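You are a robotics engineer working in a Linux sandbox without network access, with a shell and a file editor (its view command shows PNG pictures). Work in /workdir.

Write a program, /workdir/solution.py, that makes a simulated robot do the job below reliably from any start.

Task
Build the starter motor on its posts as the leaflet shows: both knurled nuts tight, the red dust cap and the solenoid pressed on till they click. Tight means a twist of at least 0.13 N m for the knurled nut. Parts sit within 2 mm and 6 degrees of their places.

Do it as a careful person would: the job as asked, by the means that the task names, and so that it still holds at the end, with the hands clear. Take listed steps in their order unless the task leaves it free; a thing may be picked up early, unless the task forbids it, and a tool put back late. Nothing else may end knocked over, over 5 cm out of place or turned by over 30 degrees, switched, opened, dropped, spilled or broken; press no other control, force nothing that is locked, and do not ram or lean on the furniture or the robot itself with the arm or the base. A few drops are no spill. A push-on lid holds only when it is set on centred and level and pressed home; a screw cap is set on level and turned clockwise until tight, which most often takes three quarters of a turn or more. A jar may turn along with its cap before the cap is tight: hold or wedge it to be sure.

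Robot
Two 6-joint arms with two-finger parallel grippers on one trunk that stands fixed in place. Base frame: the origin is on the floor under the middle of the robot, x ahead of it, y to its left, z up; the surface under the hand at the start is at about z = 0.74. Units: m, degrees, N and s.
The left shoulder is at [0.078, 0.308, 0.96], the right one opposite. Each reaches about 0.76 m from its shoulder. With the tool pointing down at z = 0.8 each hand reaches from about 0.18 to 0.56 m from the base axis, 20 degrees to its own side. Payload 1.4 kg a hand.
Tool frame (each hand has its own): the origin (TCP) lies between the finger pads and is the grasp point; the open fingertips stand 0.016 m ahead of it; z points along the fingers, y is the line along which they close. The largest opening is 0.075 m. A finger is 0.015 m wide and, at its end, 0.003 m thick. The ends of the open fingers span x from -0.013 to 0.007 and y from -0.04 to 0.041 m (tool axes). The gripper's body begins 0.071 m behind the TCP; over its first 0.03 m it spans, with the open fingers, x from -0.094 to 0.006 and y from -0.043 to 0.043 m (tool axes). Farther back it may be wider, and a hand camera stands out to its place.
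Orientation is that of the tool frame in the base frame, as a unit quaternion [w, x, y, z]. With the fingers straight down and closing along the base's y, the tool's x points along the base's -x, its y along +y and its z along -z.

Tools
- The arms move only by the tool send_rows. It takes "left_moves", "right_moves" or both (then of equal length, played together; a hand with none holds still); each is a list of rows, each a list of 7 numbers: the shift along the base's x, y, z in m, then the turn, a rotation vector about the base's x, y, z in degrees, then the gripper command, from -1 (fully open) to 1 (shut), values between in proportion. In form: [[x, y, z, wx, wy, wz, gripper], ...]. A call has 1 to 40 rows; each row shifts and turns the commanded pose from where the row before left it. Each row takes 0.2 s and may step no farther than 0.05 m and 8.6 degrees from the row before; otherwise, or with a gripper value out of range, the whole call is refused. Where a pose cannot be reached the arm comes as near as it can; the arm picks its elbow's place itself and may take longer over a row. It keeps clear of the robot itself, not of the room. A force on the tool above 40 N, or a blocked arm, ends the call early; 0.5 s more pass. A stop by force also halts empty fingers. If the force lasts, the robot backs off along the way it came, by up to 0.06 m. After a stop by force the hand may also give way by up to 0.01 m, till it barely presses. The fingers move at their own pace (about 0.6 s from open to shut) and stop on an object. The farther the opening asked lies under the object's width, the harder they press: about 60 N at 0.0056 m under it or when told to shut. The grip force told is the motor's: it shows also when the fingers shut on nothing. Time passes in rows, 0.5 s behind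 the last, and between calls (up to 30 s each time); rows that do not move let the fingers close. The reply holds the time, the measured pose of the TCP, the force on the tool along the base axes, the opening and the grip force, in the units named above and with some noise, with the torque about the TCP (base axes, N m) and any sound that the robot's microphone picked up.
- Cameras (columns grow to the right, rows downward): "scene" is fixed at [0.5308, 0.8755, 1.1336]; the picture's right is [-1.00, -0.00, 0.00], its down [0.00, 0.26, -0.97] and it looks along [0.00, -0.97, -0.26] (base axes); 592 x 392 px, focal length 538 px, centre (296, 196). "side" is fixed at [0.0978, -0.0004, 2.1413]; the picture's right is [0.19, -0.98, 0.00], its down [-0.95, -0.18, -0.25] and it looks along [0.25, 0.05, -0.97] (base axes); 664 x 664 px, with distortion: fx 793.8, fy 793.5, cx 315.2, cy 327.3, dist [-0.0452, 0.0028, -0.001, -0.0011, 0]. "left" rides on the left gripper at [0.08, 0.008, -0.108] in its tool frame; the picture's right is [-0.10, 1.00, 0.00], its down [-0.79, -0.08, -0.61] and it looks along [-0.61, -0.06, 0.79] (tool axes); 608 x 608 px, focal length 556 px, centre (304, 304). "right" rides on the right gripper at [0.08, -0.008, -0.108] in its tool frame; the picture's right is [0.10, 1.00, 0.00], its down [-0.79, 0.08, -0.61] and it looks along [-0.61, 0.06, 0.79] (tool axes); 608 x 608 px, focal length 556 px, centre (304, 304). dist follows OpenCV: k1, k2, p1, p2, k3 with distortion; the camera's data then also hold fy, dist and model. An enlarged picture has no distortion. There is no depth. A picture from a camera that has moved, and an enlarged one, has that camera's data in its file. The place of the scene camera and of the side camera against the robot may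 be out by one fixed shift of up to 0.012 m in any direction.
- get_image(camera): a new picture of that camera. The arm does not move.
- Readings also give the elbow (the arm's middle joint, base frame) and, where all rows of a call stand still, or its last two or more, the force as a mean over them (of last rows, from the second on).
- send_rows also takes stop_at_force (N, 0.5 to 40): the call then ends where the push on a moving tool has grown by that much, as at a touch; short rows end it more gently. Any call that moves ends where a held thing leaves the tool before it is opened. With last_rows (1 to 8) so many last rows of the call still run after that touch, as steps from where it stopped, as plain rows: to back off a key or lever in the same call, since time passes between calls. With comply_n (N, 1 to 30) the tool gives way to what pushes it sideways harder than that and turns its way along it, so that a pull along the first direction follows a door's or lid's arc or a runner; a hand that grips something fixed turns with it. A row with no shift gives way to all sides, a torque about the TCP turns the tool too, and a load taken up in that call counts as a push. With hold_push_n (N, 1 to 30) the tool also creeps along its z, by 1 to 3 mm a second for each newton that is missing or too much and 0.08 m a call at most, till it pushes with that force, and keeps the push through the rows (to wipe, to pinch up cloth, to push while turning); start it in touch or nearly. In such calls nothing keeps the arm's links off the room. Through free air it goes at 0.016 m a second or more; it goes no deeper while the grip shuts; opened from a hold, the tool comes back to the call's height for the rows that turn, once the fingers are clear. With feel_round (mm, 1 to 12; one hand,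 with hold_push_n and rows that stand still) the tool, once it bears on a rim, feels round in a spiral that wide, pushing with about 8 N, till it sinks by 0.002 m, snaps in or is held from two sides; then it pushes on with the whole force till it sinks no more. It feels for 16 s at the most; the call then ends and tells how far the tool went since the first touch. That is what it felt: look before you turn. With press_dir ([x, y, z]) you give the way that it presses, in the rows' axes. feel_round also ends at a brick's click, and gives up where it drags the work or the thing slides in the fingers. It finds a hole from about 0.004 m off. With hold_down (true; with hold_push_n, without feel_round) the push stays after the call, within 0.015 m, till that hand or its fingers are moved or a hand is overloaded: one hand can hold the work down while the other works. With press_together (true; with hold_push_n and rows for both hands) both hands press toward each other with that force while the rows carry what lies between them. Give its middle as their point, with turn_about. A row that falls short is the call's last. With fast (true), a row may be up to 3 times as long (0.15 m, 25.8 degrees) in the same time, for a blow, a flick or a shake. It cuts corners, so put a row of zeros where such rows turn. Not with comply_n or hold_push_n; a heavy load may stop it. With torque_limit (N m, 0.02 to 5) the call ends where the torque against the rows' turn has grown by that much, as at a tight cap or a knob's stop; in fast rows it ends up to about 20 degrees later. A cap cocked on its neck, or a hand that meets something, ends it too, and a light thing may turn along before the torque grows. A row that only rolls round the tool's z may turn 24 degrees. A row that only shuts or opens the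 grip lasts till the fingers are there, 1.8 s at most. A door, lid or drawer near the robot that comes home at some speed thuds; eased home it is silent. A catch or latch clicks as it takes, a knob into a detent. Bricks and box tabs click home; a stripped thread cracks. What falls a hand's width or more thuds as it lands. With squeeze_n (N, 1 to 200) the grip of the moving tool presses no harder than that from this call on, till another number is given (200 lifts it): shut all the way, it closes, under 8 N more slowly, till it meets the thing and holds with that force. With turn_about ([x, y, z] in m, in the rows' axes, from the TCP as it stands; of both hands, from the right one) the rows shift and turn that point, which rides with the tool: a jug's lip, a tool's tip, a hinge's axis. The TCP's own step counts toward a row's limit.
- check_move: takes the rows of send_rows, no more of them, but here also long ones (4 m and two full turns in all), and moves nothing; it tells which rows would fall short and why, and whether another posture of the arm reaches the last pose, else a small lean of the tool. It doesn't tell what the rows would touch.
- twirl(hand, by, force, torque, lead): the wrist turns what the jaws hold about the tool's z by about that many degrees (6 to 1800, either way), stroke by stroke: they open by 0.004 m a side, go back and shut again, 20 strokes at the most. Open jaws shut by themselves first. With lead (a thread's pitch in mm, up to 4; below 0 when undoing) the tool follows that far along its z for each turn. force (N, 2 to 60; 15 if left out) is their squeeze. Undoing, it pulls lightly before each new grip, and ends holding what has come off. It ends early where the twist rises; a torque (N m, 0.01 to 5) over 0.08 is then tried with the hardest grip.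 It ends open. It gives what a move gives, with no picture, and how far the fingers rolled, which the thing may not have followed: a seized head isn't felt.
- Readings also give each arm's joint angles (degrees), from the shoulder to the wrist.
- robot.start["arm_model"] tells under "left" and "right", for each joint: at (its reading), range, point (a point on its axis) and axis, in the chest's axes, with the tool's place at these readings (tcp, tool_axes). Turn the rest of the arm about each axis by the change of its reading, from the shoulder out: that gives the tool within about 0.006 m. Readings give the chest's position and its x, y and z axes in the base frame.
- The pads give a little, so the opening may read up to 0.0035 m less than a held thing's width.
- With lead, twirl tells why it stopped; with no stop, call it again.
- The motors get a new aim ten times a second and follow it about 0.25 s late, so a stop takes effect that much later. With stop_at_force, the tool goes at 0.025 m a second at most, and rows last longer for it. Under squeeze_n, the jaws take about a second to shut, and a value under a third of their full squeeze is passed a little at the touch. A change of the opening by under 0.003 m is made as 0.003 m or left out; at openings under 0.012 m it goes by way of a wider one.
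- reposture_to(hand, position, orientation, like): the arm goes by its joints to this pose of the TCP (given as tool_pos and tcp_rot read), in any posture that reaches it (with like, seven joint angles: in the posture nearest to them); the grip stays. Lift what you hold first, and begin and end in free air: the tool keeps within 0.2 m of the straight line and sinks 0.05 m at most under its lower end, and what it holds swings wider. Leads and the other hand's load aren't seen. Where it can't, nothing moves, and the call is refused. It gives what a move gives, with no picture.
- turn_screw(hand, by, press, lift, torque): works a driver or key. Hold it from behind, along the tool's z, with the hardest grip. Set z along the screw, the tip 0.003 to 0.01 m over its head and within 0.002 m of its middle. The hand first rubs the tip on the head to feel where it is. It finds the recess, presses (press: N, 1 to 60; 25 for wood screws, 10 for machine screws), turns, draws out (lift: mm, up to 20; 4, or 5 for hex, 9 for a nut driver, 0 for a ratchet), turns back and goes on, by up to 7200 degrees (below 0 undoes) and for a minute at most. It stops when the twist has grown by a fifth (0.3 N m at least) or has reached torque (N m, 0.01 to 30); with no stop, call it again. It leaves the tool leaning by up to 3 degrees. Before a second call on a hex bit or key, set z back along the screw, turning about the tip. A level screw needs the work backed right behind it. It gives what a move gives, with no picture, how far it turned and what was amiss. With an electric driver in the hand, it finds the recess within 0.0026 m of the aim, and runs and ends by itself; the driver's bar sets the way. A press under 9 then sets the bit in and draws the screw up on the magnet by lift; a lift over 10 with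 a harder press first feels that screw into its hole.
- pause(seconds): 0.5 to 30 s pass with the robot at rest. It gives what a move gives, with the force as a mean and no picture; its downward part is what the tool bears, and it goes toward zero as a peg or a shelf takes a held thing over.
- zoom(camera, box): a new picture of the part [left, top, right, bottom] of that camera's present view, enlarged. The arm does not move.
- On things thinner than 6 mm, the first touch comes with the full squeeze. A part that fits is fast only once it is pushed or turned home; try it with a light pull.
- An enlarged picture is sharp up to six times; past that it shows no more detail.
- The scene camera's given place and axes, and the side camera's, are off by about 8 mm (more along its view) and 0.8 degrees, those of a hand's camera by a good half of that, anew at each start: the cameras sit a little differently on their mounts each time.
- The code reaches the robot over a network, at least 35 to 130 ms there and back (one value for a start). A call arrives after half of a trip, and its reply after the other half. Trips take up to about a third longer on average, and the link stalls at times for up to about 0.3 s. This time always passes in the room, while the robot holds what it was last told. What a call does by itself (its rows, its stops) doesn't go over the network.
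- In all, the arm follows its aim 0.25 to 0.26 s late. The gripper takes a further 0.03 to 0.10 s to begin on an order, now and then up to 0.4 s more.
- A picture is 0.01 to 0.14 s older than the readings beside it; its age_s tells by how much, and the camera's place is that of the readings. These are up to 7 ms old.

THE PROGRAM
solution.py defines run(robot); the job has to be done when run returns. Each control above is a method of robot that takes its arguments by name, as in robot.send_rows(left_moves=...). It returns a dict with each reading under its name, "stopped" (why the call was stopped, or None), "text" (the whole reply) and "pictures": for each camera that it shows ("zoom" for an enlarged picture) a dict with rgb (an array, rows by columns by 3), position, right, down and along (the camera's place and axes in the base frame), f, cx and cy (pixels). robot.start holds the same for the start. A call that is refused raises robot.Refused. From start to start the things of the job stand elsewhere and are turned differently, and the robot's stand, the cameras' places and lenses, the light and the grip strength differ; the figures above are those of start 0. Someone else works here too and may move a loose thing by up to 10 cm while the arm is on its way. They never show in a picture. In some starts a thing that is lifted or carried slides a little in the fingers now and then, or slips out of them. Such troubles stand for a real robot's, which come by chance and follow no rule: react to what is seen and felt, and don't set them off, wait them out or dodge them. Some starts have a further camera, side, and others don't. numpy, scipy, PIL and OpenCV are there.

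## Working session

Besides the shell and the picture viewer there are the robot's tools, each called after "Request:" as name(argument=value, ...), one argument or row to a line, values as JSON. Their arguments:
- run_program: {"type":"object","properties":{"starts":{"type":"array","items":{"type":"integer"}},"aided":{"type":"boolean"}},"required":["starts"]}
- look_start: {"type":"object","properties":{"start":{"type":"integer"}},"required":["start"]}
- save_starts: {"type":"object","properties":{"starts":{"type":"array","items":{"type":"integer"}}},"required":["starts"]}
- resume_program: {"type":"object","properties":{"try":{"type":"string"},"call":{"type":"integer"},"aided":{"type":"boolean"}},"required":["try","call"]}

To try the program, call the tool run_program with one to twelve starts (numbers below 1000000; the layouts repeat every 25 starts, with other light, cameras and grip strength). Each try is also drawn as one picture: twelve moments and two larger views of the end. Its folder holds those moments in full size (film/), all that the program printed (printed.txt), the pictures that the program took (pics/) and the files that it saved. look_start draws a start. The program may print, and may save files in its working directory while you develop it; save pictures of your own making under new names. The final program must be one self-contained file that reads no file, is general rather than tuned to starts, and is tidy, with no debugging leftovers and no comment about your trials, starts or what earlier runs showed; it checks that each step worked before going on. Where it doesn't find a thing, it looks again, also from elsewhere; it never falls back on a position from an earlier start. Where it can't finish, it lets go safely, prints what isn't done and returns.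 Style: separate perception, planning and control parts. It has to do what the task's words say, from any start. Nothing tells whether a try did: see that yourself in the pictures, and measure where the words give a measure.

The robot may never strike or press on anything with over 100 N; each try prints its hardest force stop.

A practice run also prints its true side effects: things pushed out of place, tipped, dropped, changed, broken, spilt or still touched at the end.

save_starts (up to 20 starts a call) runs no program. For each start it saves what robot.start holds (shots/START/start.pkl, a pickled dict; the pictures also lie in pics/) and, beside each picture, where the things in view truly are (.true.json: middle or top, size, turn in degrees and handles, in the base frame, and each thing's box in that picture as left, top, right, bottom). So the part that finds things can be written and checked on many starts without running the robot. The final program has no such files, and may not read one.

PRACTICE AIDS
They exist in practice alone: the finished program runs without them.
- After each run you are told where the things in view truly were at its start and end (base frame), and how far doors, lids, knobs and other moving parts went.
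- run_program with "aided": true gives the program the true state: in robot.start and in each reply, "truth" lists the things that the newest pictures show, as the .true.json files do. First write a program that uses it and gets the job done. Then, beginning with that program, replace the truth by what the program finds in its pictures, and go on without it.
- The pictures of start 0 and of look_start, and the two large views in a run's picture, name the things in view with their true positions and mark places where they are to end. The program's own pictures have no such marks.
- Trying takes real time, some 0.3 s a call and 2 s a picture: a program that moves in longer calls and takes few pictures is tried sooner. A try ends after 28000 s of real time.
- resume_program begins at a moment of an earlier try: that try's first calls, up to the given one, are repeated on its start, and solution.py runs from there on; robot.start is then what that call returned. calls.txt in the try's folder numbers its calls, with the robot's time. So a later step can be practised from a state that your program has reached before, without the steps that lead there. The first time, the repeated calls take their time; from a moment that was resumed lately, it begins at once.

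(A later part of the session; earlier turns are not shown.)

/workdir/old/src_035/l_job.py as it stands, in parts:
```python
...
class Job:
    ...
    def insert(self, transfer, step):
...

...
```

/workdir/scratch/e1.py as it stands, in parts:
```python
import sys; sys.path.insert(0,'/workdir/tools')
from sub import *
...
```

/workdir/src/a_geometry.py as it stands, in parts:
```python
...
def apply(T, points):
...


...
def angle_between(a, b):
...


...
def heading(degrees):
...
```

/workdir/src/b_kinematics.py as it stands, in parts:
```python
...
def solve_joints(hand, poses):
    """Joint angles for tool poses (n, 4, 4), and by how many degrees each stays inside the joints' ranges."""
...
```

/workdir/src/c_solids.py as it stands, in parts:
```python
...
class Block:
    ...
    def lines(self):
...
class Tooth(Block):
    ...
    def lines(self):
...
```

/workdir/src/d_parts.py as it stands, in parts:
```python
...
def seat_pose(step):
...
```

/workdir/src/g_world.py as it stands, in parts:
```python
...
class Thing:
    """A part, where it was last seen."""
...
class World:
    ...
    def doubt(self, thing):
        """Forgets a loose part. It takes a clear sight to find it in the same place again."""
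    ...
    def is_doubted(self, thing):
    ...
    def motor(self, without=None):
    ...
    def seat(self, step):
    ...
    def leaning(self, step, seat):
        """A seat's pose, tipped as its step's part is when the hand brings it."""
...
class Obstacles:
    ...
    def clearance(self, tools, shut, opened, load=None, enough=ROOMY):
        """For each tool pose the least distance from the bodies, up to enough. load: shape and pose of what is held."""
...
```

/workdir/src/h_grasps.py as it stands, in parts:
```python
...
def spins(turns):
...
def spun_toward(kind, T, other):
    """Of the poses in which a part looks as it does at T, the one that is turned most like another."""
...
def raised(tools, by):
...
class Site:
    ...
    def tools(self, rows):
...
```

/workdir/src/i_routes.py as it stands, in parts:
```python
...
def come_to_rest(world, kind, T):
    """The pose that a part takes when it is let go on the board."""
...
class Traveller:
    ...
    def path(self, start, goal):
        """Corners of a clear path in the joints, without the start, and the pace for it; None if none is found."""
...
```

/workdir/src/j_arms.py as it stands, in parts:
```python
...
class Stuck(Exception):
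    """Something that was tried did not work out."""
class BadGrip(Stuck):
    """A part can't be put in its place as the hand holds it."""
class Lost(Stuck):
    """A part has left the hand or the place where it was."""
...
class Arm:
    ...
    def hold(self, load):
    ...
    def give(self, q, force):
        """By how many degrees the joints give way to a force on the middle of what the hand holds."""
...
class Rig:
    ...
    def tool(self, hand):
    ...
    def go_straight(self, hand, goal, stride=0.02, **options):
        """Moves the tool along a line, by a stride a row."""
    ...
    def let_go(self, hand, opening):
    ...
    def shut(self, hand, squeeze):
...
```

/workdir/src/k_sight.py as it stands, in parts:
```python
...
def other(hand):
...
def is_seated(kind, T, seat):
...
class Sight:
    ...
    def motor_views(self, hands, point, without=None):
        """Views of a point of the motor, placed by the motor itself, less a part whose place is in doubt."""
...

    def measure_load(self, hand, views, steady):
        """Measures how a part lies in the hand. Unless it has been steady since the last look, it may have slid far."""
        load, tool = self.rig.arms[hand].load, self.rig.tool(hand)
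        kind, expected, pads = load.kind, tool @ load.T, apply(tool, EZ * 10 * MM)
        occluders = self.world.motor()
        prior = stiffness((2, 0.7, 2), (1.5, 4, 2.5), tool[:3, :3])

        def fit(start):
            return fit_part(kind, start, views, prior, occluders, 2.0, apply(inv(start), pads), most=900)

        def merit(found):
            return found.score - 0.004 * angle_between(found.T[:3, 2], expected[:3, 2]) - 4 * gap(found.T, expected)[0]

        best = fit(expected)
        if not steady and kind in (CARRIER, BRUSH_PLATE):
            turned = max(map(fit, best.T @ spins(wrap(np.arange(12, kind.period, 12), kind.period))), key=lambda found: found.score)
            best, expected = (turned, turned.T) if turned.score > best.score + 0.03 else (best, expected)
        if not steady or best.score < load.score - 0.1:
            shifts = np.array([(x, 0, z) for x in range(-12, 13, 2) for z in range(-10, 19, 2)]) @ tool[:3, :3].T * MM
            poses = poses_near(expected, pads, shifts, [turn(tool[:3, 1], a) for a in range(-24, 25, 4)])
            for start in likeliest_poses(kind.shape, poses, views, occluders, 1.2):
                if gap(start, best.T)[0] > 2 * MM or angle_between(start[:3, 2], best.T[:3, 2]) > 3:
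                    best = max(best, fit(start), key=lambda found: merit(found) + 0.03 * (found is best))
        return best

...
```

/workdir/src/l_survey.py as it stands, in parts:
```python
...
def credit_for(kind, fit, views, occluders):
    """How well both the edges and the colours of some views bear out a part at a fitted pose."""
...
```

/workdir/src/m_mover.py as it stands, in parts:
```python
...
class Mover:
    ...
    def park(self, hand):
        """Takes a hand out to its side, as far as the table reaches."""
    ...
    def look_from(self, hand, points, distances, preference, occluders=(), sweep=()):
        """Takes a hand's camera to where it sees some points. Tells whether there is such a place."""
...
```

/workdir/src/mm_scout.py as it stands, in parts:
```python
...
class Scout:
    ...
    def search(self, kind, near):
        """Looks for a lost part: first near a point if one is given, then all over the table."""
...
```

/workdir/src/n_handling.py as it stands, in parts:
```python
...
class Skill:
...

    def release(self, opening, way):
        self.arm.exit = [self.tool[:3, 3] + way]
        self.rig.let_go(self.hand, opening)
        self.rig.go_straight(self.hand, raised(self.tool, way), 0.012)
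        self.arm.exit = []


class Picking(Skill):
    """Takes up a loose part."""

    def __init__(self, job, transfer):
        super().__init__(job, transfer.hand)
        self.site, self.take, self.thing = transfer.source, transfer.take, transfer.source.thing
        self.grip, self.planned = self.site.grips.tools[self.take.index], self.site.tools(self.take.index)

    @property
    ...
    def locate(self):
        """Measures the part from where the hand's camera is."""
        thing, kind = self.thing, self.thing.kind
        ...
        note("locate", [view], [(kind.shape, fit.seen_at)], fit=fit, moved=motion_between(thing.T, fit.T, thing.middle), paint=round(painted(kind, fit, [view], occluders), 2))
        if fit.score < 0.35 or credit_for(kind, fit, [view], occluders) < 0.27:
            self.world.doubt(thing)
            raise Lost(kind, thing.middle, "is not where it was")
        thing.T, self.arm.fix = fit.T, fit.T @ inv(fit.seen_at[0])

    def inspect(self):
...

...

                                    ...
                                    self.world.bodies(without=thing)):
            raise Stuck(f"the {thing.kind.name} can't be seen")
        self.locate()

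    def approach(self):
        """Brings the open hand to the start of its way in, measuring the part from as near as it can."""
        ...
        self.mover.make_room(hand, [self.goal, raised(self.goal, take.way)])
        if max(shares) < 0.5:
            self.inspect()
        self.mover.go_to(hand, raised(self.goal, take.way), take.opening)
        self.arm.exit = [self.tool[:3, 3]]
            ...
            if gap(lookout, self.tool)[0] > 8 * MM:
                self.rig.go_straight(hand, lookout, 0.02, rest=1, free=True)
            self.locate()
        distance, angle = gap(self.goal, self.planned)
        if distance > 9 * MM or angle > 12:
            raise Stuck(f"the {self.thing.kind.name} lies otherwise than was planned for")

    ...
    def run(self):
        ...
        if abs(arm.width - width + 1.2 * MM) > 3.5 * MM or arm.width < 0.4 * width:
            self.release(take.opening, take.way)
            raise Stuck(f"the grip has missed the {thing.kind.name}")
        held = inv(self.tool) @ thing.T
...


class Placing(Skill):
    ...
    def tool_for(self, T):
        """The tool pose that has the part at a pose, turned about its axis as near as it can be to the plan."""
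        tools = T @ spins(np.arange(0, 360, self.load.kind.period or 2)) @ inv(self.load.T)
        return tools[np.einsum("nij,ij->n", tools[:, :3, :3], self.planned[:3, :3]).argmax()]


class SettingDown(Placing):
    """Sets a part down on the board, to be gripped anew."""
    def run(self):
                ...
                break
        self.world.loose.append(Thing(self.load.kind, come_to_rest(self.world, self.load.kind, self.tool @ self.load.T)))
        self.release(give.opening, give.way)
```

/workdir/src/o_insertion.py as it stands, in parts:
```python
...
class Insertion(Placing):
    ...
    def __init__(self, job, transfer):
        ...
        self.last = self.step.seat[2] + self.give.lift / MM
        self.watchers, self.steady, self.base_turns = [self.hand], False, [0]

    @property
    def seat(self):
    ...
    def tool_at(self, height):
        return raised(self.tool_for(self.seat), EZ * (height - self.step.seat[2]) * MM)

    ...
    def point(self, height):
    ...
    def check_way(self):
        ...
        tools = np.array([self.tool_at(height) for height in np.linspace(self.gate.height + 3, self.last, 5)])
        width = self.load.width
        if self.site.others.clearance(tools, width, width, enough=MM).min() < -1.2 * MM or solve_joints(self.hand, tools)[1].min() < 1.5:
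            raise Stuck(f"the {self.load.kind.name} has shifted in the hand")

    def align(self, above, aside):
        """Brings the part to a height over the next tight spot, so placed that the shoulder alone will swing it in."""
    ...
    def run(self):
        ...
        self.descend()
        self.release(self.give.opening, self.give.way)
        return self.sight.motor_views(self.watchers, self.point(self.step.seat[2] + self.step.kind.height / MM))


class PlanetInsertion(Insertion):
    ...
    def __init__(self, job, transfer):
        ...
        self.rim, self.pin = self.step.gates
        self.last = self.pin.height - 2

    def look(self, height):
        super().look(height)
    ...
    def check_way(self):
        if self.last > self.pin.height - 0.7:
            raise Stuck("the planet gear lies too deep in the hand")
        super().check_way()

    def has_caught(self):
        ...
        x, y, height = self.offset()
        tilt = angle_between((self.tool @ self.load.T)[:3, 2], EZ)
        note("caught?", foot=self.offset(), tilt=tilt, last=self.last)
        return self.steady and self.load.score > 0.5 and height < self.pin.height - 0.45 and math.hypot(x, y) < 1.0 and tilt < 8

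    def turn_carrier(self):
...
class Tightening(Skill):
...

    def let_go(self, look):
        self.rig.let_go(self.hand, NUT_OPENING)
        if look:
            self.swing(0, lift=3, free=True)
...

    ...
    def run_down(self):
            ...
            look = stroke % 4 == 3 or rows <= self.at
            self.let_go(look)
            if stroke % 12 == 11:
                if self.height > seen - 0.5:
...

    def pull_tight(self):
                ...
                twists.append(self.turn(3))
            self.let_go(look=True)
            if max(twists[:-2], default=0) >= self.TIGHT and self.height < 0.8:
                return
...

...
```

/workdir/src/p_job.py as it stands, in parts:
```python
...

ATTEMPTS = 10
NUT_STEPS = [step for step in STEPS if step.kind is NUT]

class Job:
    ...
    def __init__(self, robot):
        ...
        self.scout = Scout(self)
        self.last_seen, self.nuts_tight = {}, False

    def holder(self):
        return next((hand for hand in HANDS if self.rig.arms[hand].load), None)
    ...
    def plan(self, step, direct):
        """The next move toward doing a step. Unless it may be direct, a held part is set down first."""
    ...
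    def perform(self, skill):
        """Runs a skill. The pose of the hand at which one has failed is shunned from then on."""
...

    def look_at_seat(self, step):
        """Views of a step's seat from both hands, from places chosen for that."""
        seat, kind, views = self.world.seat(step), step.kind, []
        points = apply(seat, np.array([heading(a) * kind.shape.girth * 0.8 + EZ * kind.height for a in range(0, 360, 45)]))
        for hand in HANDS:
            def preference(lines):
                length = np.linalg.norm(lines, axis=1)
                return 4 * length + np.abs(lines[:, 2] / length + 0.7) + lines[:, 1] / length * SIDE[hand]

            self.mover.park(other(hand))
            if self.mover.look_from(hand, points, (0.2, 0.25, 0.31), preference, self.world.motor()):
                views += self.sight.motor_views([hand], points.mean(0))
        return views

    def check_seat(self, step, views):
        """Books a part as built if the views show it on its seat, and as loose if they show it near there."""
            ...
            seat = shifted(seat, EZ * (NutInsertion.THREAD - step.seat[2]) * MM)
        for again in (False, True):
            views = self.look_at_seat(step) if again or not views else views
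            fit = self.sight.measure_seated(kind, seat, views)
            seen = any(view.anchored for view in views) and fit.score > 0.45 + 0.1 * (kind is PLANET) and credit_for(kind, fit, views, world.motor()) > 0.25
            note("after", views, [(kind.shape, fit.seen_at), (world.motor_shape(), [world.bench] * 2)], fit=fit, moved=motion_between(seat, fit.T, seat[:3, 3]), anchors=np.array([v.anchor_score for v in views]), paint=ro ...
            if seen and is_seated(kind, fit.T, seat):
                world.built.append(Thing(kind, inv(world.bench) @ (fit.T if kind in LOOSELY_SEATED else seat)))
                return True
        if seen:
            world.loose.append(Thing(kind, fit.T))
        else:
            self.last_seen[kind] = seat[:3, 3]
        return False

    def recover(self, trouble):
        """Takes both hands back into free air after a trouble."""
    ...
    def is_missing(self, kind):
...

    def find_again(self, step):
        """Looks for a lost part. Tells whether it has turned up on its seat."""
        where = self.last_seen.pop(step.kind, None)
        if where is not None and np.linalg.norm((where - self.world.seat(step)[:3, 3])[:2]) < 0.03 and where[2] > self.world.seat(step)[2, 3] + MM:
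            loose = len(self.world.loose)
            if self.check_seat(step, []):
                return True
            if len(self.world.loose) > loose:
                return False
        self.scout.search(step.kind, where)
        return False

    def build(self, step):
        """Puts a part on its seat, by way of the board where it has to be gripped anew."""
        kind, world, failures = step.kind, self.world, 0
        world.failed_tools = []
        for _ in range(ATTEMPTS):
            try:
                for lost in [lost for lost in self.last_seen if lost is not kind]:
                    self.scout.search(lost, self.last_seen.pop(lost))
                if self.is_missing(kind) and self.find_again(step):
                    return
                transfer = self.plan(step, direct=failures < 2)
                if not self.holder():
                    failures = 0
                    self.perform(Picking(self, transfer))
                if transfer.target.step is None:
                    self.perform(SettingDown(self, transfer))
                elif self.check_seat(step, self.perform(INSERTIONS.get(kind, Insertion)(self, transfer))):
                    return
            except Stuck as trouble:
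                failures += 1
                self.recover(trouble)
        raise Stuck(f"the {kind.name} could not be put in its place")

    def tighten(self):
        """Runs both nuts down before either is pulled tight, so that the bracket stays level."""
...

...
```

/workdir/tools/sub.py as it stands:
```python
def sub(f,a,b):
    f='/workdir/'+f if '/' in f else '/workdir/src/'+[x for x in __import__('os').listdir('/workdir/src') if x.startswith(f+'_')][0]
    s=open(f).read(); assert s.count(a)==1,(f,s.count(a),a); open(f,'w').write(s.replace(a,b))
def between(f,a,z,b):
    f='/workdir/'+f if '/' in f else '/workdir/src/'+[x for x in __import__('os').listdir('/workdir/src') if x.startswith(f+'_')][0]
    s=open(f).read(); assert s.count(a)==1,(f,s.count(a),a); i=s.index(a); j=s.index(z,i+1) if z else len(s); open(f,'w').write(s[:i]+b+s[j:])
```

```bash
cd /workdir; cat > scratch/e2.py <<'EOF'
import sys; sys.path.insert(0,'/workdir/tools')
from sub import *
between('n','    def release(self, opening, way):','class Picking','''    def let_go(self, opening):
        """Opens the fingers. Where something keeps them from it, they hold on to what they have."""
        load = self.arm.load
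        self.rig.let_go(self.hand, opening)
        if load and self.arm.width < load.width + MM:
            self.rig.shut(self.hand, load.kind.squeeze)
            self.arm.hold(load)
            raise BadGrip(f"the fingers have no room to open from the {load.kind.name}")

    def withdraw(self, way):
        self.arm.exit = [self.tool[:3, 3] + way]
        self.rig.go_straight(self.hand, raised(self.tool, way), 0.012)
        self.arm.exit = []


''')
sub('n','''        """Measures the part from where the hand's camera is."""''','''        """Measures the part from where the hand's camera is. Tells whether it was seen."""''')
sub('n','''        if fit.score < 0.35 or credit_for(kind, fit, [view], occluders) < 0.27:
            self.world.doubt(thing)
            raise Lost(kind, thing.middle, "is not where it was")
        thing.T, self.arm.fix = fit.T, fit.T @ inv(fit.seen_at[0])
''','''        seen = fit.score > 0.62 or (fit.score > 0.35 and credit_for(kind, fit, [view], occluders) > 0.27)
        if seen:
            thing.T, self.arm.fix = spun_toward(kind, fit.T, thing.T), fit.T @ inv(fit.seen_at[0])
        return seen

    def gone(self):
        self.world.doubt(self.thing)
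        return Lost(self.thing.kind, self.thing.middle, "is not where it was")
''')
sub('n','''can't be seen")
        self.locate()
''','''can't be seen")
        if not self.locate():
            raise self.gone()
''')
sub('n','''        if max(shares) < 0.5:
            self.inspect()
''','''        doubted = self.world.is_doubted(self.thing)
        if max(shares) < 0.5 or doubted:
            self.inspect()
''')
sub('n','''rest=1, free=True)
            self.locate()
''','''rest=1, free=True)
            if not self.locate() and not doubted:
                raise self.gone()
''')
sub('n','''            self.release(take.opening, take.way)
''','''            self.let_go(take.opening)
            self.withdraw(take.way)
''')
sub('n','''        tools = T @ spins(np.arange(0, 360, self.load.kind.period or 2)) @ inv(self.load.T)
        return tools[np.einsum("nij,ij->n", tools[:, :3, :3], self.planned[:3, :3]).argmax()]
''','''        return spun_toward(self.load.kind, T, self.planned @ self.load.T) @ inv(self.load.T)
''')
sub('n','''        self.world.loose.append(Thing(self.load.kind, come_to_rest(self.world, self.load.kind, self.tool @ self.load.T)))
        self.release(give.opening, give.way)
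''','''        rest = come_to_rest(self.world, self.load.kind, self.tool @ self.load.T)
        self.let_go(give.opening)
        self.world.loose.append(Thing(self.load.kind, rest))
        self.withdraw(give.way)
''')
# insertion
sub('o','''        return raised(self.tool_for(self.seat), EZ * (height - self.step.seat[2]) * MM)''','''        return raised(self.tool_for(self.world.leaning(self.step, self.seat)), EZ * (height - self.step.seat[2]) * MM)''')
sub('o','''        width = self.load.width
        if self.site.others.clearance(tools, width, width, enough=MM).min() < -1.2 * MM or solve_joints(self.hand, tools)[1].min() < 1.5:
            raise Stuck(f"the {self.load.kind.name} has shifted in the hand")
''','''        width = self.load.width
        room = self.site.others.clearance(tools, width, np.r_[[width] * 4, self.least_opening], enough=MM)
        if room.min() < -1.2 * MM or solve_joints(self.hand, tools)[1].min() < 1.5:
            raise BadGrip(f"the {self.load.kind.name} has shifted in the hand")
''')
sub('o','''        self.watchers, self.steady, self.base_turns = [self.hand], False, [0]
''','''        self.watchers, self.steady, self.base_turns = [self.hand], False, [0]
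        self.least_opening = self.give.opening
''')
sub('o','''        self.release(self.give.opening, self.give.way)
        return self.sight.motor_views(self.watchers, self.point(self.step.seat[2] + self.step.kind.height / MM))
''','''        self.let_go(self.give.opening)
        self.withdraw(self.give.way)
        return self.sight.seat_views(self.watchers, self.step)
''')
sub('k','''    def measure_load(self''','''    def seat_views(self, hands, step):
        """Views of the motor with a step's part on it, as is hoped."""
        part = Thing(step.kind, seat_pose(step))
        return self.motor_views(hands, apply(self.world.seat(step), EZ * step.kind.height), without=part)

    def measure_load(self''')
sub('o','''        self.last = self.pin.height - 2

''','''        self.last, self.least_opening, self.stalls = self.pin.height - 2, self.load.width, 0

''')
sub('o','''        if self.last > self.pin.height - 0.7:
            raise Stuck("the planet gear lies too deep in the hand")''','''        if self.last > self.pin.height - 0.7 or self.stalls > 3:
            raise BadGrip("the planet gear lies too deep in the hand")''')
sub('o','''        tilt = angle_between((self.tool @ self.load.T)[:3, 2], EZ)
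''','''        tilt = angle_between((self.tool @ self.load.T)[:3, 2], self.world.leaning(self.step, self.seat)[:3, 2])
''')
sub('o','''        return self.steady and self.load.score > 0.5 and height < self.pin.height - 0.45 and math.hypot(x, y) < 1.0 and tilt < 8
''','''        centred = self.steady and self.load.score > 0.5 and math.hypot(x, y) < 1.0
        caught = centred and height < self.pin.height - 0.7 and tilt < 7
        self.stalls += centred and not caught
        return caught
''')
# job
sub('p','ATTEMPTS = 10\n','ATTEMPTS, SEARCHES = 20, 6\n')
sub('p','''        self.last_seen, self.nuts_tight = {}, False
''','''        self.last_seen, self.nuts_tight = {}, False
        self.seat_sights = itertools.cycle([(0, 0.7), (50, 0.55), (-40, 0.85), (-50, 0.5), (30, 0.8)])
''')
between('p','    def look_at_seat(','    def check_seat','''    def look_at_seat(self, step):
        """Views of a step's seat from both hands, each time from other places."""
        kind, views, (aside, steepness) = step.kind, [], next(self.seat_sights)
        points = apply(self.world.seat(step), np.array([heading(a) * kind.shape.girth * 0.8 + EZ * kind.height for a in range(0, 360, 45)]))
        for hand in HANDS:
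            def preference(lines):
                length = np.linalg.norm(lines, axis=1)
                return 4 * length + np.abs(lines[:, 2] / length + steepness) + lines @ heading(SIDE[hand] * (90 + aside)) / length

            self.mover.park(other(hand))
            if self.mover.look_from(hand, points, (0.2, 0.25, 0.31), preference, self.world.motor()):
                views += self.sight.seat_views([hand], step)
        return views

''')
sub('p','''        for again in (False, True):
            views = self.look_at_seat(step) if again or not views else views
''','''        self.last_seen[kind] = seat[:3, 3]
        for again in (False, True):
            views = self.look_at_seat(step) if again or not views else views
''')
sub('p','''            if seen and is_seated(kind, fit.T, seat):
                world.built.append(Thing(kind, inv(world.bench) @ (fit.T if kind in LOOSELY_SEATED else seat)))
                return True
        if seen:
            world.loose.append(Thing(kind, fit.T))
        else:
            self.last_seen[kind] = seat[:3, 3]
        return False
''','''            if seen and is_seated(kind, fit.T, seat):
                world.built.append(Thing(kind, inv(world.bench) @ (fit.T if kind in LOOSELY_SEATED else seat)))
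                return True
        if seen:
            world.loose.append(Thing(kind, fit.T))
        return False
''')
between('p','    def find_again(','    def tighten(','''    def find_again(self, step):
        """Looks for a lost part. Tells whether it has turned up on its seat."""
        where = self.last_seen.get(step.kind)
        if where is not None and np.linalg.norm((where - self.world.seat(step)[:3, 3])[:2]) < 0.03 and self.check_seat(step, []):
            return True
        if self.is_missing(step.kind):
            self.scout.search(step.kind, where)
        return False

    def build(self, step):
        """Puts a part on its seat, by way of the board where it has to be gripped anew."""
        kind, world, failures, searches = step.kind, self.world, 0, 0
        world.failed_tools = []
        for _ in range(ATTEMPTS):
            searches += self.is_missing(kind)
            if searches > SEARCHES:
                break
            try:
                for lost in [lost for lost in self.last_seen if lost is not kind and self.is_missing(lost)]:
                    self.scout.search(lost, self.last_seen.pop(lost))
                if self.is_missing(kind) and self.find_again(step):
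                    return
                transfer = self.plan(step, direct=failures < 2)
                if not self.holder():
                    failures = 0
                    self.perform(Picking(self, transfer))
                if transfer.target.step is None:
                    self.perform(SettingDown(self, transfer))
                elif self.check_seat(step, self.perform(INSERTIONS.get(kind, Insertion)(self, transfer))):
                    return
            except Stuck as trouble:
                failures += 1 + isinstance(trouble, BadGrip)
                self.recover(trouble)
        raise Stuck(f"the {kind.name} could not be put in its place")

''')
sub('o','''    def let_go(self, look):
        self.rig.let_go(self.hand, NUT_OPENING)
''','''    def end_stroke(self, look):
        self.let_go(NUT_OPENING)
''')
sub('o','self.let_go(look)\n','self.end_stroke(look)\n')
sub('o','self.let_go(look=True)\n','self.end_stroke(look=True)\n')
EOF
python3 scratch/e2.py; cat src/m_mover.py src/mm_scout.py
```

```text
from l_survey import *


class Mover:
    """Takes the arms through free air."""

    def __init__(self, rig, calibration, world):
        self.rig, self.calibration, self.world = rig, calibration, world

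    def traveller(self, hand, opening=None, sweep=()):
        """sweep lists poses that the other hand is going to take."""
        arm, rival = self.rig.arms[hand], other(hand)
        balls = [arm_balls(rival, q) for q in [self.rig.joints(rival), *(solve_joints(rival, sweep)[0] if len(sweep) else ())]]
        return Traveller(self.world, hand, arm.width if opening is None else opening, arm.load and arm.load.body,
                         tuple(map(np.concatenate, zip(*balls))))

    def set_opening(self, hand, opening):
        """Opens or shuts an empty hand, after lifting it to where there is room for that."""
        rig = self.rig
        if abs(rig.arms[hand].width - opening) > 2 * MM:
            traveller, here = self.traveller(hand), rig.joints(hand)
            widths = sorted((rig.arms[hand].width, opening))
            for joints in [here] + [traveller.lifted(here, up) for up in (0.03, 0.06, 0.1, 0.15)]:
                if traveller.obstacles.clearance(arm_chain(hand, joints)[0][None], *widths)[0] > 7 * MM:
                    break
            if joints is not here:
                self.go(hand, joints)
            rig.set_opening(hand, opening)

    def rise(self, hand):
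        """Lifts a hand well above the table, and parks it."""
        traveller, here = self.traveller(hand), self.rig.joints(hand)
        up = self.world.board_top + 0.16 - self.rig.tool(hand)[2, 3]
        if up > 0.02:
            above = traveller.lifted(here, up)
            if traveller.room(arm_chain(hand, above)[0][None])[0] > 12 * MM:
                self.go(hand, above)
        self.park(hand)

    def park(self, hand):
        """Takes a hand out to its side, as far as the table reaches."""
        tool = pose(leaning_tool(10 * SIDE[hand], 10), (0.3, 0.42 * SIDE[hand], 1.04))
        tool = shifted(tool, EY * SIDE[hand] * min(wall_gap(self.world, tool[None])[0] - 0.035, 0))
        if gap(self.rig.tool(hand), tool)[0] > 0.03:
            self.go(hand, solve_joints(hand, tool)[0][0], make_room=False)

    def go(self, hand, joints, opening=None, make_room=True):
        """Takes an arm to some joint angles, parking the other if that is in the way."""
        if opening is not None:
            self.set_opening(hand, opening)
        traveller = self.traveller(hand)
        crowded = make_room and traveller.arm_gap(joints) < ARM_MARGIN + 30 * MM
        path = None if crowded else traveller.path(self.rig.joints(hand), joints)
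        if path is None and make_room:
            self.park(other(hand))
            path = self.traveller(hand).path(self.rig.joints(hand), joints)
        if path is None:
            raise Stuck("there is no clear way")
        self.rig.travel({hand: path[0]}, path[1] * (0.6 if self.rig.arms[hand].load else 1))

    def go_to(self, hand, tool, opening=None):
        joints, margin = solve_joints(hand, tool)
        if margin[0] < -3:
            raise Stuck("a pose is out of reach")
        self.go(hand, np.clip(joints[0], JOINT_LOW + 3, JOINT_HIGH - 3), opening)

    def make_room(self, hand, sweep):
        """Parks the other arm if it is near any of some poses that a hand is going to take."""
        traveller = self.traveller(hand)
        if min(map(traveller.arm_gap, solve_joints(hand, sweep)[0])) < ARM_MARGIN + 10 * MM:
            self.park(other(hand))

    def look_from(self, hand, points, distances, preference, occluders=(), sweep=()):
        """Takes a hand's camera to where it sees some points. Tells whether there is such a place."""
        choices = looking_tools(self.calibration.mount(hand), distances)
        joints = best_viewpoint(self.traveller(hand, FULL_OPENING, sweep), choices, points, occluders, preference,
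                                self.rig.joints(hand))
        if joints is None:
            return False
        self.go(hand, joints, FULL_OPENING, make_room=False)
        return True

    def watch(self, hand, points, tool, sweep):
        """Brings the other hand's camera to where it sees some points from the side while a hand works at them."""
        own = unit(points.mean(0) - apply(tool, self.calibration.mount(hand)[:3, 3]))

        def preference(lines):
            length = np.linalg.norm(lines, axis=1)
            return 1.5 * (lines @ own / length) ** 2 + 1.5 * np.abs(lines[:, 2] / length + 0.55) + 4 * length

        occluders = gripper_bodies(tool, self.rig.arms[hand].width) + [(CAMERA_BODY, tool)] + self.world.motor()
        try:
            if self.look_from(other(hand), points, (0.22, 0.26, 0.31, 0.37, 0.43, 0.5), preference, occluders, sweep):
                return [hand, other(hand)]
        except Stuck:
            self.back_out(other(hand))
        self.make_room(hand, sweep)
        return [hand]

    def back_out(self, hand):
        """Takes a hand back into free air after something has gone wrong."""
        rig, arm = self.rig, self.rig.arms[hand]
        arm.push, points, arm.exit = 0.0, arm.exit, []
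        if not points and self.traveller(hand).room(rig.tool(hand)[None])[0] < 6 * MM:
            points = [rig.tool(hand)[:3, 3] + EZ * 0.04]
        for point in points:
            try:
                rig.go_straight(hand, pose(rig.tool(hand)[:3, :3], point), 0.008, rest=1)
            except Lost:
                raise
            except Stuck:
                continue
from m_mover import *

CEILING = Shape([box(-300, 450, -500, 500, 100, 130, "black")])


class Scout:
    """Looks over the table from above: to calibrate the arms, and to find parts."""

    def __init__(self, job):
        self.rig, self.sight, self.mover, self.world = job.rig, job.sight, job.mover, job.world
        self.calibration, self.views, self.hand, self.table = job.calibration, [], HANDS[1], None
        self.chance = np.random.default_rng(0)

    def look_at(self, point, radius=0.0, steep=0.85):
        """Adds a view of a point, enlarged to a radius if one is given, from a side from which none has seen it yet."""
        earlier = [unit(point - view.eye) for view in self.views if view.shows(view.project(point), 60)]

        def preference(lines):
            length = np.linalg.norm(lines, axis=1)
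            lines = lines / length[:, None]
            repeats = sum(np.exp(-np.square(lines - line).sum(1) / 0.2) for line in earlier)
            return 3 * np.abs(lines[:, 2] + steep) + 8 * np.abs(length - 0.38) + repeats * (1.5 if radius else 0.4)

        hands = sorted(HANDS, key=lambda hand: -SIDE[hand] * point[1] - 0.05 * (hand == self.hand))
        return any(self.go_and_look(hand, point, (0.34, 0.38, 0.42, 0.47), preference, radius) for hand in hands)

    def go_and_look(self, hand, point, distances, preference, radius=0.0):
        """Takes a picture of a point, keeping the hands above whatever may stand on the table unseen."""
        self.world.unseen = [(CEILING, self.world.bench)]
        try:
            self.mover.park(other(hand))
            if not self.mover.look_from(hand, point[None], distances, preference, self.world.motor()):
                return False
        except Lost:
            raise
        except Stuck:
            return False
        finally:
            self.world.unseen = []
        self.hand = hand
        self.views.append(self.sight.picture(hand, point if radius else None, radius))
        return True

    def tour(self, area, count):
        """Adds views of an area, each of the stretch that has been seen the least. Yields them as they are taken."""
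        xs, ys = np.meshgrid(*(np.arange(a, b, 0.02) for a, b in area.T), indexing="ij")
        cells = np.dstack([xs, ys, 0 * xs + self.world.board_top])
        tried = np.zeros(xs.shape)
        for _ in range(count):
            seen = sum(coverage(view, cells, self.world.motor()) for view in self.views) + tried
            wants = cv2.GaussianBlur(0.35 ** seen, (0, 0), 3.5, borderType=cv2.BORDER_CONSTANT)
            wants *= (1 + 0.5 * (ys * SIDE[self.hand] > 0)) * self.chance.uniform(0.9, 1.1, xs.shape)
            point = cells.reshape(-1, 3)[wants.argmax()]
            tried += 0.5 * (np.linalg.norm(cells - point, axis=2) < 0.1)
            if self.look_at(point):
                yield self.views[-1]

    def calibrate(self, scene):
        """Learns where the hands truly are against the bench, from views of the housing and the board."""
        sight, calibration = self.sight, self.calibration
        calibration.guess_bench(housing_from_afar(scene).T)
        self.world.bench = calibration.bench()
        for hand in HANDS:
            sight.learn_fingers(hand, sight.lenses[hand])
        for hand in HANDS:
            views, found = [], 0
            for azimuth, elevation in ((-10, 55), (-60, 70), (-35, 40), (10, 70), (-70, 50), (-30, 60)):
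                wanted = 0.3 * (heading(azimuth * SIDE[hand]) * math.cos(math.radians(elevation)) - EZ * math.sin(math.radians(elevation)))
                if found < 3 and self.go_and_look(hand, apply(self.world.bench, [0, -0.015, 0.07]), (0.3, 0.34),
                                                  lambda lines: np.linalg.norm(lines - wanted, axis=1) * 15):
                    views.append(self.views[-1])
                    sight.learn_fingers(hand, views[-1])
                    found += sight.learn_housing(views[-1])
                    self.world.bench = calibration.bench()
            if found < 2:
                raise Stuck("the housing can't be made out")
            sight.balances[hand] = balance_of(views)
            for view in views:
                view.balance = sight.balances[hand]
                sight.learn_board(view)

    def survey(self, kinds):
        """Looks over the whole table, calibrating on as it goes, and finds the leaflet and some kinds of parts."""
        world, sight = self.world, self.sight
        for view in self.tour(world.board + np.array([(-0.25, -0.44), (0.3, 0.44)]), 13):
            sight.learn_housing(view)
            sight.learn_board(view)
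            world.bench = self.calibration.bench()
        for view in self.views:
            sight.place(view)
        world.leaflet, self.table = find_leaflet(self.views, world), find_table(self.views, world)
        self.find(kinds, self.table)

    def find(self, kinds, area):
        """Finds some kinds of parts in an area, with more views where they are missing or in doubt. Tells whether it did."""
        world, known = self.world, list(self.world.loose)
        for sure in (0.62, 0.48, 0):
            kinds = find_things(world, kinds, self.views, area)
            doubtful = [thing for thing in world.loose if thing not in known and sure and not is_certain(thing, sure, self.views, world)]
            note("found", missing=[kind.name for kind in kinds], doubtful=[(thing.kind.name, round(thing.score, 2)) for thing in doubtful])
            if kinds and sure:
                list(self.tour(area, 3))
            for thing in doubtful:
                for _ in range(2):
                    self.look_at(thing.middle, thing.kind.shape.radius + 30 * MM, 0.7)
                world.loose.remove(thing)
                kinds.append(thing.kind)
            known = list(world.loose)
        self.views = []
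        return not kinds

    def search(self, kind, near):
        """Looks for a lost part: first near a point if one is given, then all over the table."""
        for hand in HANDS:
            self.mover.rise(hand)
        areas = [] if near is None else [(np.clip(near[:2] + [[-0.14], [0.14]], *self.table), 3)]
        for area, count in areas + [(self.table, 10)]:
            list(self.tour(area - [[0.04, 0], [0, 0]], count))
            if self.find([kind], area):
                return
        self.world.doubted = []
        raise Stuck(f"the {kind.name} can't be found")
```

```bash
cd /workdir/scratch; cat rt_all.sh t_route.py sv_all.sh; cat ../dev/stub.py; cat ../dev/devjob.py
```

```text
export OMP_NUM_THREADS=1; python3 t_route.py ${1:-0 1 2 3 4 5} > a.txt 2>&1 & python3 t_route.py ${2:-6 7 9 10 14 15} > b.txt 2>&1; wait; cat a.txt b.txt
"""plans all steps on surveyed worlds: t_route.py S[:kind] ..."""
import sys; sys.path.insert(0,'/workdir/dev')
import os; os.chdir('/workdir/scratch')
from devjob import *
def load(s):
    if os.path.exists(f'w{s}.pkl'): return restore(f'w{s}.pkl').world
    job=restore(f'survey{s}.pkl'); d=pickle.load(open(f'world{s}.pkl','rb')); w=job.world; w.leaflet=d['leaflet']; w.loose=[Thing(BYNAME[n],T) for n,T in d['things']]; return w
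def upto(w,kind):
    for st in STEPS:
        if st.kind is kind: return st,next(t for t in w.loose if t.kind is kind)
        w.loose.remove(next(t for t in w.loose if t.kind is st.kind)); w.built.append(Thing(st.kind,seat_pose(st)))
if __name__=='__main__':
  for s in sys.argv[1:]:
    s,_,only=s.partition(':'); w=load(int(s)); out=[]; t00=time.time()
    for st in STEPS:
        th=next((t for t in w.loose if t.kind is st.kind),None); t0=time.time()
        if th is not None:
            txt=st.kind.name.split()[-1 if st.kind in(CARRIER,FRAME,BRACKET,NUT,PLUNGER,SPRING,FORK,CAP) else 0][:5]+'(%d,%d t%.0f):'%(*th.middle[:2]/MM,angle_between(th.T[:3,2],EZ)); n=0
            while n<5 and only in st.kind.name:
                tr,cost=next_transfer(Site(Setting(w,th),th.T),st); n+=1
                if not tr:
                    tr=clearing_move(w,th,st)
                    if not tr: txt+='NONE'; break
                    r=tr.target.thing; r.T=come_to_rest(w,r.kind,tr.target.T); txt+='[%s %s%.1f to %s t%.0f]*'%(r.kind.name,tr.hand[0],tr.cost,(r.middle[:2]/MM).round(),angle_between(r.T[:3,2],EZ)); continue
                txt+='%s%.1f'%(tr.hand[0],tr.cost)+'*'*(tr.source.grips is not grips_of(st.kind))
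                if tr.target.step: break
                th.T=come_to_rest(w,th.kind,tr.target.T); txt+='>'
            if n and (n>1+(st.kind is PLANET) or not tr or tr.cost>4+2*(st.kind is PLANET) or only or '*' in txt): out.append(txt+' %.0fs'%(time.time()-t0))
            w.loose.remove(th)
        w.built.append(Thing(st.kind,seat_pose(st)))
    import resource; print(resource.getrusage(0).ru_maxrss//1000,"MB",end=" "); print(s,(w.bench[:2,3]/MM).round(),'%.0fs'%(time.time()-t00),' | '.join(out),flush=True)
export OMP_NUM_THREADS=1; python3 t_sv.py 0 1 2 3 4 5 > a.txt 2>&1 & python3 t_sv.py 6 7 9 10 14 15 > b.txt 2>&1; wait; cat a.txt b.txt | grep -v "   frame \["
import sys
sys.path.insert(0, '/workdir/dev')
from devjob import drive
def run(robot):
    drive(robot)
"""The job with notes and overlay pictures, for practice runs."""
import sys,os,time,pickle,traceback
for p in ('src','dev','tools'): sys.path.insert(0,'/workdir/'+p)
from p_job import *
import devnote
from montage import montage
np.set_printoptions(precision=2,suppress=True,linewidth=200)
LOG=open('notes.txt','w')
def devlog(*w): print(*w,file=LOG,flush=True)
def draw(v,items,occ):
    im=(255*(v.rgb[:,:,::-1]/255.)**.75).astype(np.uint8).copy()
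    for (sh,T),col in zip(items,((0,255,0),(255,0,255),(0,255,255))):
        P=seen_edges(sh,T,v,occ+[b for b in items if b[0] is not sh],most=1500)[0]
        for u in v.project(apply(T,P)): cv2.circle(im,(int((u[0]-.5)*16),int((u[1]-.5)*16)),10,col,-1,cv2.LINE_AA,4)
    return im
class DevJob(Job):
    count=0
    def __init__(self,robot):
        super().__init__(robot); devnote.HOOK[0]=self.note
    def note(self,tag,views=(),shapes=(),**kw):
        self.count+=1; out=[]
        for k,x in kw.items():
            if k=='fit': out.append('score %s n %s'%(x.scores,x.counts.astype(int)))
            elif k in('moved','miss','sd'): out.append('%s %s'%(k,np.r_[x[:3]/MM,np.degrees(x[3:])]))
            else: out.append('%s %s'%(k,x))
        devlog('%3d %.1f'%(self.count,self.rig.reply['t']),tag,*out)
        if views:
            os.makedirs('n',exist_ok=True)
            ims=[draw(v,[(sh,Ts[i]) for sh,Ts in shapes],[]) for i,v in enumerate(views)]
            cv2.imwrite('n/%03d_%s.jpg'%(self.count,tag.replace(' ','_')),np.hstack(ims),[1,88])
            dump(self,'n/%03d.pkl'%self.count,views=list(views),shapes=[Ts for _,Ts in shapes])
BYNAME={k.name:k for k in KINDS}; BYNAME['starter armature']=ARMATURE
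import copyreg
def kind_named(n): return BYNAME[n]
copyreg.pickle(Kind,lambda k:(kind_named,(k.name,)))
def unpack_view(d,jpg):
    v=View.__new__(View); v.__dict__=d; v.rgb=cv2.imdecode(jpg,1); v.paint_maps={}; v.hands=[]; v.__dict__.setdefault('balance',None); return v
copyreg.pickle(View,lambda v:(unpack_view,({k:x for k,x in v.__dict__.items() if k not in('rgb','store','paint_maps','hands')},cv2.imencode('.jpg',np.ascontiguousarray(v.rgb),[1,96,cv2.IMWRITE_JPEG_SAMPLING_FACTOR,cv2.IMWRITE_JPEG_SAMPLING_FACTOR_444])[1])))
def dump(job,name,**more):
    w=job.world; sh=w._shape; w._shape=(-1,None)
    pickle.dump(dict(world=w,arms=job.rig.arms,cal=job.calibration.__dict__,lenses={h:View(np.zeros((8,8,3),np.uint8),v.f,v.centre,v.camera) for h,v in job.sight.lenses.items()},reply={k:v for k,v in job.rig.reply.items() if k!='pictures'},count=job.count,
        balances=job.sight.balances,table=job.scout.table,last_seen=job.last_seen,nuts_tight=job.nuts_tight,**more),open(name,'wb')); w._shape=sh
def restore(name,robot=None):
    d=pickle.load(open(name,'rb')); job=DevJob.__new__(DevJob); job.robot=robot; job.count=d['count']
    for v in d['lenses'].values(): v.rgb=np.zeros((608,608,3),np.uint8); v.size=np.array([608,608])
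    job.calibration=Calibration.__new__(Calibration); job.calibration.__dict__=d['cal']; job.calibration.adopt(job.calibration.state)
    job.rig=Rig.__new__(Rig); job.rig.__dict__.update(robot=robot,calibration=job.calibration,reply=d['reply'],arms=d['arms'],heard='')
    job.world=d['world']; job.sight=Sight.__new__(Sight); job.sight.__dict__.update(robot=robot,rig=job.rig,calibration=job.calibration,lenses=d['lenses'],world=job.world,balances=d.get('balances',{}))
    job.mover=Mover(job.rig,job.calibration,job.world); devnote.HOOK[0]=job.note; job.scout=Scout(job); job.scout.table=d.get('table'); job.last_seen=d.get('last_seen',{}); job.nuts_tight=d.get('nuts_tight',False)
    for k,x in World(np.eye(4)).__dict__.items(): job.world.__dict__.setdefault(k,x)
    for v in d.get('views',()): v.hands=job.sight.hands(v.posture.hand)
    job.saved=d; return job
class Counting:
    """wraps the robot, counts calls"""
    def __init__(s,robot,n=0): s._r=robot; s.start=robot.start; s.Refused=robot.Refused; s.n=n; s.real=0; s.log=[]; s.job=None
    def __getattr__(s,k):
        f=getattr(s._r,k)
        def g(**kw):
            t=time.time(); r=f(**kw); s.n+=1; s.real+=time.time()-t; s.last=r
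            s.log.append(dict(n=s.n,real=time.time()-t,call=k,kw=kw,reply={a:b for a,b in r.items() if a not in('pictures','truth')},postures=s.job and {h:a.posture for h,a in s.job.rig.arms.items()},aims=s.job and {h:(a.aim.copy(),a.way.copy()) for h,a in s.job.rig.arms.items()}))
            return r
        return g
def drive(robot,state=None,last=18,patch=None):
    """state: None (from the start) or a pkl to restore"""
    import resource
    t0=time.time(); robot=Counting(robot)
    if state:
        job=restore(state,robot); robot.n=job.saved['call']; job.rig.take_reply(robot.start)
        for h in HANDS: job.rig.resync(h)
    else: job=DevJob(robot)
    robot.job=job
    def stamp(tag):
        dump(job,f'{tag}.pkl',call=robot.n); devlog('STEP',tag,'call',robot.n,'t %.0f real %.0f in calls %.0f cpu %.0f MB %d'%(job.rig.reply['t'],time.time()-t0,robot.real,time.process_time(),resource.getrusage(0).ru_maxrss//1000))
    class Enough(Exception): pass
    def build(step):
        i=len(job.world.built); stamp(f's{i}')
        if i>=last: raise Enough
        Job.build(job,step)
    def tighten(): stamp('nuts'); Job.tighten(job)
    def find(kinds,area):
        V=job.scout.views; before=list(job.world.loose); ok=Scout.find(job.scout,kinds,area); loose=job.world.loose; job.world.loose=before
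        dump(job,'find%03d.pkl'%job.count,views=V,kinds=kinds,area=area); job.world.loose=loose
        devlog('FOUND',', '.join('%s %.2f %s t%.0f'%(t.kind.name,t.score,(t.middle/MM).round().astype(int),angle_between(t.T[:3,2],EZ)) for t in loose if t not in before)); return ok
    job.build,job.tighten,job.scout.find=build,tighten,find
    try:
        if patch: patch(job)
        try:
            if not state: job.prepare()
            job.assemble(); devlog('DONE')
        except Stuck as trouble: devlog('GAVE UP',trouble,job.left_to_do()[:1]); dump(job,'crash.pkl',call=robot.n)
        job.stand_clear()
    except Enough: pass
    except Exception:
        devlog('CRASH',traceback.format_exc()); dump(job,'crash.pkl',call=robot.n)
    stamp('end'); pickle.dump(robot.log,open('log.pkl','wb'))
import glob,json
def views_of_run(run,cal):
    """all hand-camera pictures of a run (not resumed) with poses by a calibration"""
    d='/workdir/runs/'+run; L=pickle.load(open(d+'/log.pkl','rb')); files=[f for f in sorted(glob.glob(d+'/pics/*.png')) if '/000_' not in f]; out=[]; last=None
    for e in L:
        if e['call'] in('get_image','zoom'):
            f=files.pop(0); j=json.load(open(f[:-4]+'.json')); h=e['kw']['camera']
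            if h not in HANDS: continue
            p=e.get('postures',{}).get(h) or Posture(h,joint_reading(last,h),0)
            v=View(cv2.imread(f)[:,:,::-1].copy(),j['f'],(j['cx'],j['cy']),cal.camera(p)); v.posture=p; v.width=last[h+'_width']; v.file=f; out.append(v)
        elif 'left_width' in e['reply']: last=e['reply']
    return out
```

```bash
cd /workdir; python3 - <<'EOF'
import sys; sys.path.insert(0,'/workdir/tools')
from sub import *
sub('p','''        self.seat_sights = itertools.cycle([(0, 0.7), (50, 0.55), (-40, 0.85), (-50, 0.5), (30, 0.8)])
''','''        self.seat_sights = itertools.cycle(SEAT_SIGHTS)
''')
sub('p','''NUT_STEPS = ''','''SEAT_SIGHTS = (0, 0.7), (50, 0.55), (-40, 0.85), (-50, 0.5), (30, 0.8)
NUT_STEPS = ''')
sub('dev/devjob.py',"job.saved=d; return job","job.saved=d; job.seat_sights=itertools.cycle(SEAT_SIGHTS); return job")
EOF
cd scratch; cat a.txt b.txt | cut -c1-400 | head -20; time sh rt_all.sh
```

```text
knurled nut 17 180 [436. -31.] r3.1(-130)>t90 r2.0(80) 6s
knurled nut 17 90 [275. 252.] l2.3(80) 1s
Traceback (most recent call last):
  File "/workdir/scratch/t_flip.py", line 8, in <module>
    w=load(s); st,th=upto(w,kind)
                     ~~~~^^^^^^^^
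  File "/workdir/scratch/t_route.py", line 11, in upto
    w.loose.remove(next(t for t in w.loose if t.kind is st.kind)); w.built.append(Thing(st.kind,seat_pose(st)))
                   ~~~~^^^^^^^^^^^^^^^^^^^^^^^^^^^^^^^^^^^^^^^^^
StopIteration
brush plate 17 180 [403. 323.] NONE 4s
Traceback (most recent call last):
  File "/workdir/scratch/t_flip.py", line 8, in <module>
    w=load(s); st,th=upto(w,kind)
                     ~~~~^^^^^^^^
  File "/workdir/scratch/t_route.py", line 11, in upto
    w.loose.remove(next(t for t in w.loose if t.kind is st.kind)); w.built.append(Thing(st.kind,seat_pose(st)))
                   ~~~~^^^^^^^^^^^^^^^^^^^^^^^^^^^^^^^^^^^^^^^^^
StopIteration
199 MB 0 [479.  10.] 43s pinio(492,-342 t90):r5.4 5s | fork(687,-175 t0):r1.9>r3.1 4s | frame(719,211 t90):l2.6>r1.6 7s | solen(583,0 t90):r2.5>r2.0 7s
211 MB 1 [419.   4.] 48s fork(550,217 t0):l1.8>l2.6 7s | plane(604,-180 t90):r4.0>r4.1>r4.4 13s
216 MB 2 [436.  51.] 39s pinio(488,-282 t90):r4.3 1s | plane(576,-95 t0):r6.3 1s | frame(635,295 t15):l1.7>l0.8 8s
222 MB 3 [432. 152.] 43s sprin(631,229 t90):l2.7* 3s
226 MB 4 [414.  55.] 44s cap(423,-262 t180):r2.7>r1.8 12s
226 MB 5 [436.   2.] 58s fork(573,20 t0):r4.1* 6s | plane(571,147 t0):[field frame l1.0 to [371. 122.] t0]*l6.5 21s | sprin(621,-19 t123):NONE 2s
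199 MB 6 [430. 109.] 48s fork(601,145 t0):l3.0*>l2.5 10s | ring(314,418 t173):l2.2>r2.0 6s | carri(474,-213 t76):r4.7 2s | solen(583,-224 t90):r1.8>r1.4 6s
222 MB 7 [383.   6.] 44s solen(584,-195 t90):r4.6* 5s
222 MB 9 [423.  52.] 51s plane(582,-12 t0):[field frame l1.0 to [ 461. -114.] t0]*l8.5*>l4.1 22s | plung(264,-200 t90):r2.8>r1.7 3s
225 MB 10 [466.  53.] 38s frame(697,122 t90):l2.3>r3.1 6s
225 MB 14 [430. 104.] 40s ring(635,273 t0):l1.9>l2.5 5s | nut(277,-84 t180):r4.1>r2.5 5s
225 MB 15 [480. 108.] 44s fork(689,324 t0):l1.9>l2.7 5s | plane(349,-211 t0):l7.3 1s | frame(709,132 t90):l3.5>r2.3>l1.0 10s | solen(639,-61 t90):r1.7>r1.9 5s
real	4m35.806s
user	8m31.776s
sys	0m2.554s
```

```bash
cd /workdir; mv src src_new; cp -r src_041 src; sed -i 's/job.seat_sights=itertools.cycle(SEAT_SIGHTS); /job.seat_sights=itertools.cycle(globals().get("SEAT_SIGHTS",())); /' dev/devjob.py; cd scratch; time sh rt_all.sh "5 1" "9 15"; cd ..; rm -r src; mv src_new src
```

```text
204 MB 5 [436.   2.] 46s fork(573,20 t0):r4.1* 6s | plane(571,147 t0):[field frame l1.0 to [371. 122.] t0]*l5.7 17s | sprin(621,-19 t123):NONE 2s
210 MB 1 [419.   4.] 37s fork(550,217 t0):l1.8>l2.6 5s | plane(604,-180 t90):r4.0>r4.1>r3.9 12s
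204 MB 9 [423.  52.] 39s plane(582,-12 t0):[field frame l1.0 to [ 461. -114.] t0]*l8.5*>l3.6 17s | plung(264,-200 t90):r2.8>r1.7 4s
220 MB 15 [480. 108.] 35s fork(689,324 t0):l1.9>l2.7 4s | plane(349,-211 t0):l6.3 1s | frame(709,132 t90):l3.5>r2.3>l1.0 8s | solen(639,-60 t90):r1.7>r1.9 4s
real	1m24.240s
user	2m30.000s
sys	0m1.347s
```

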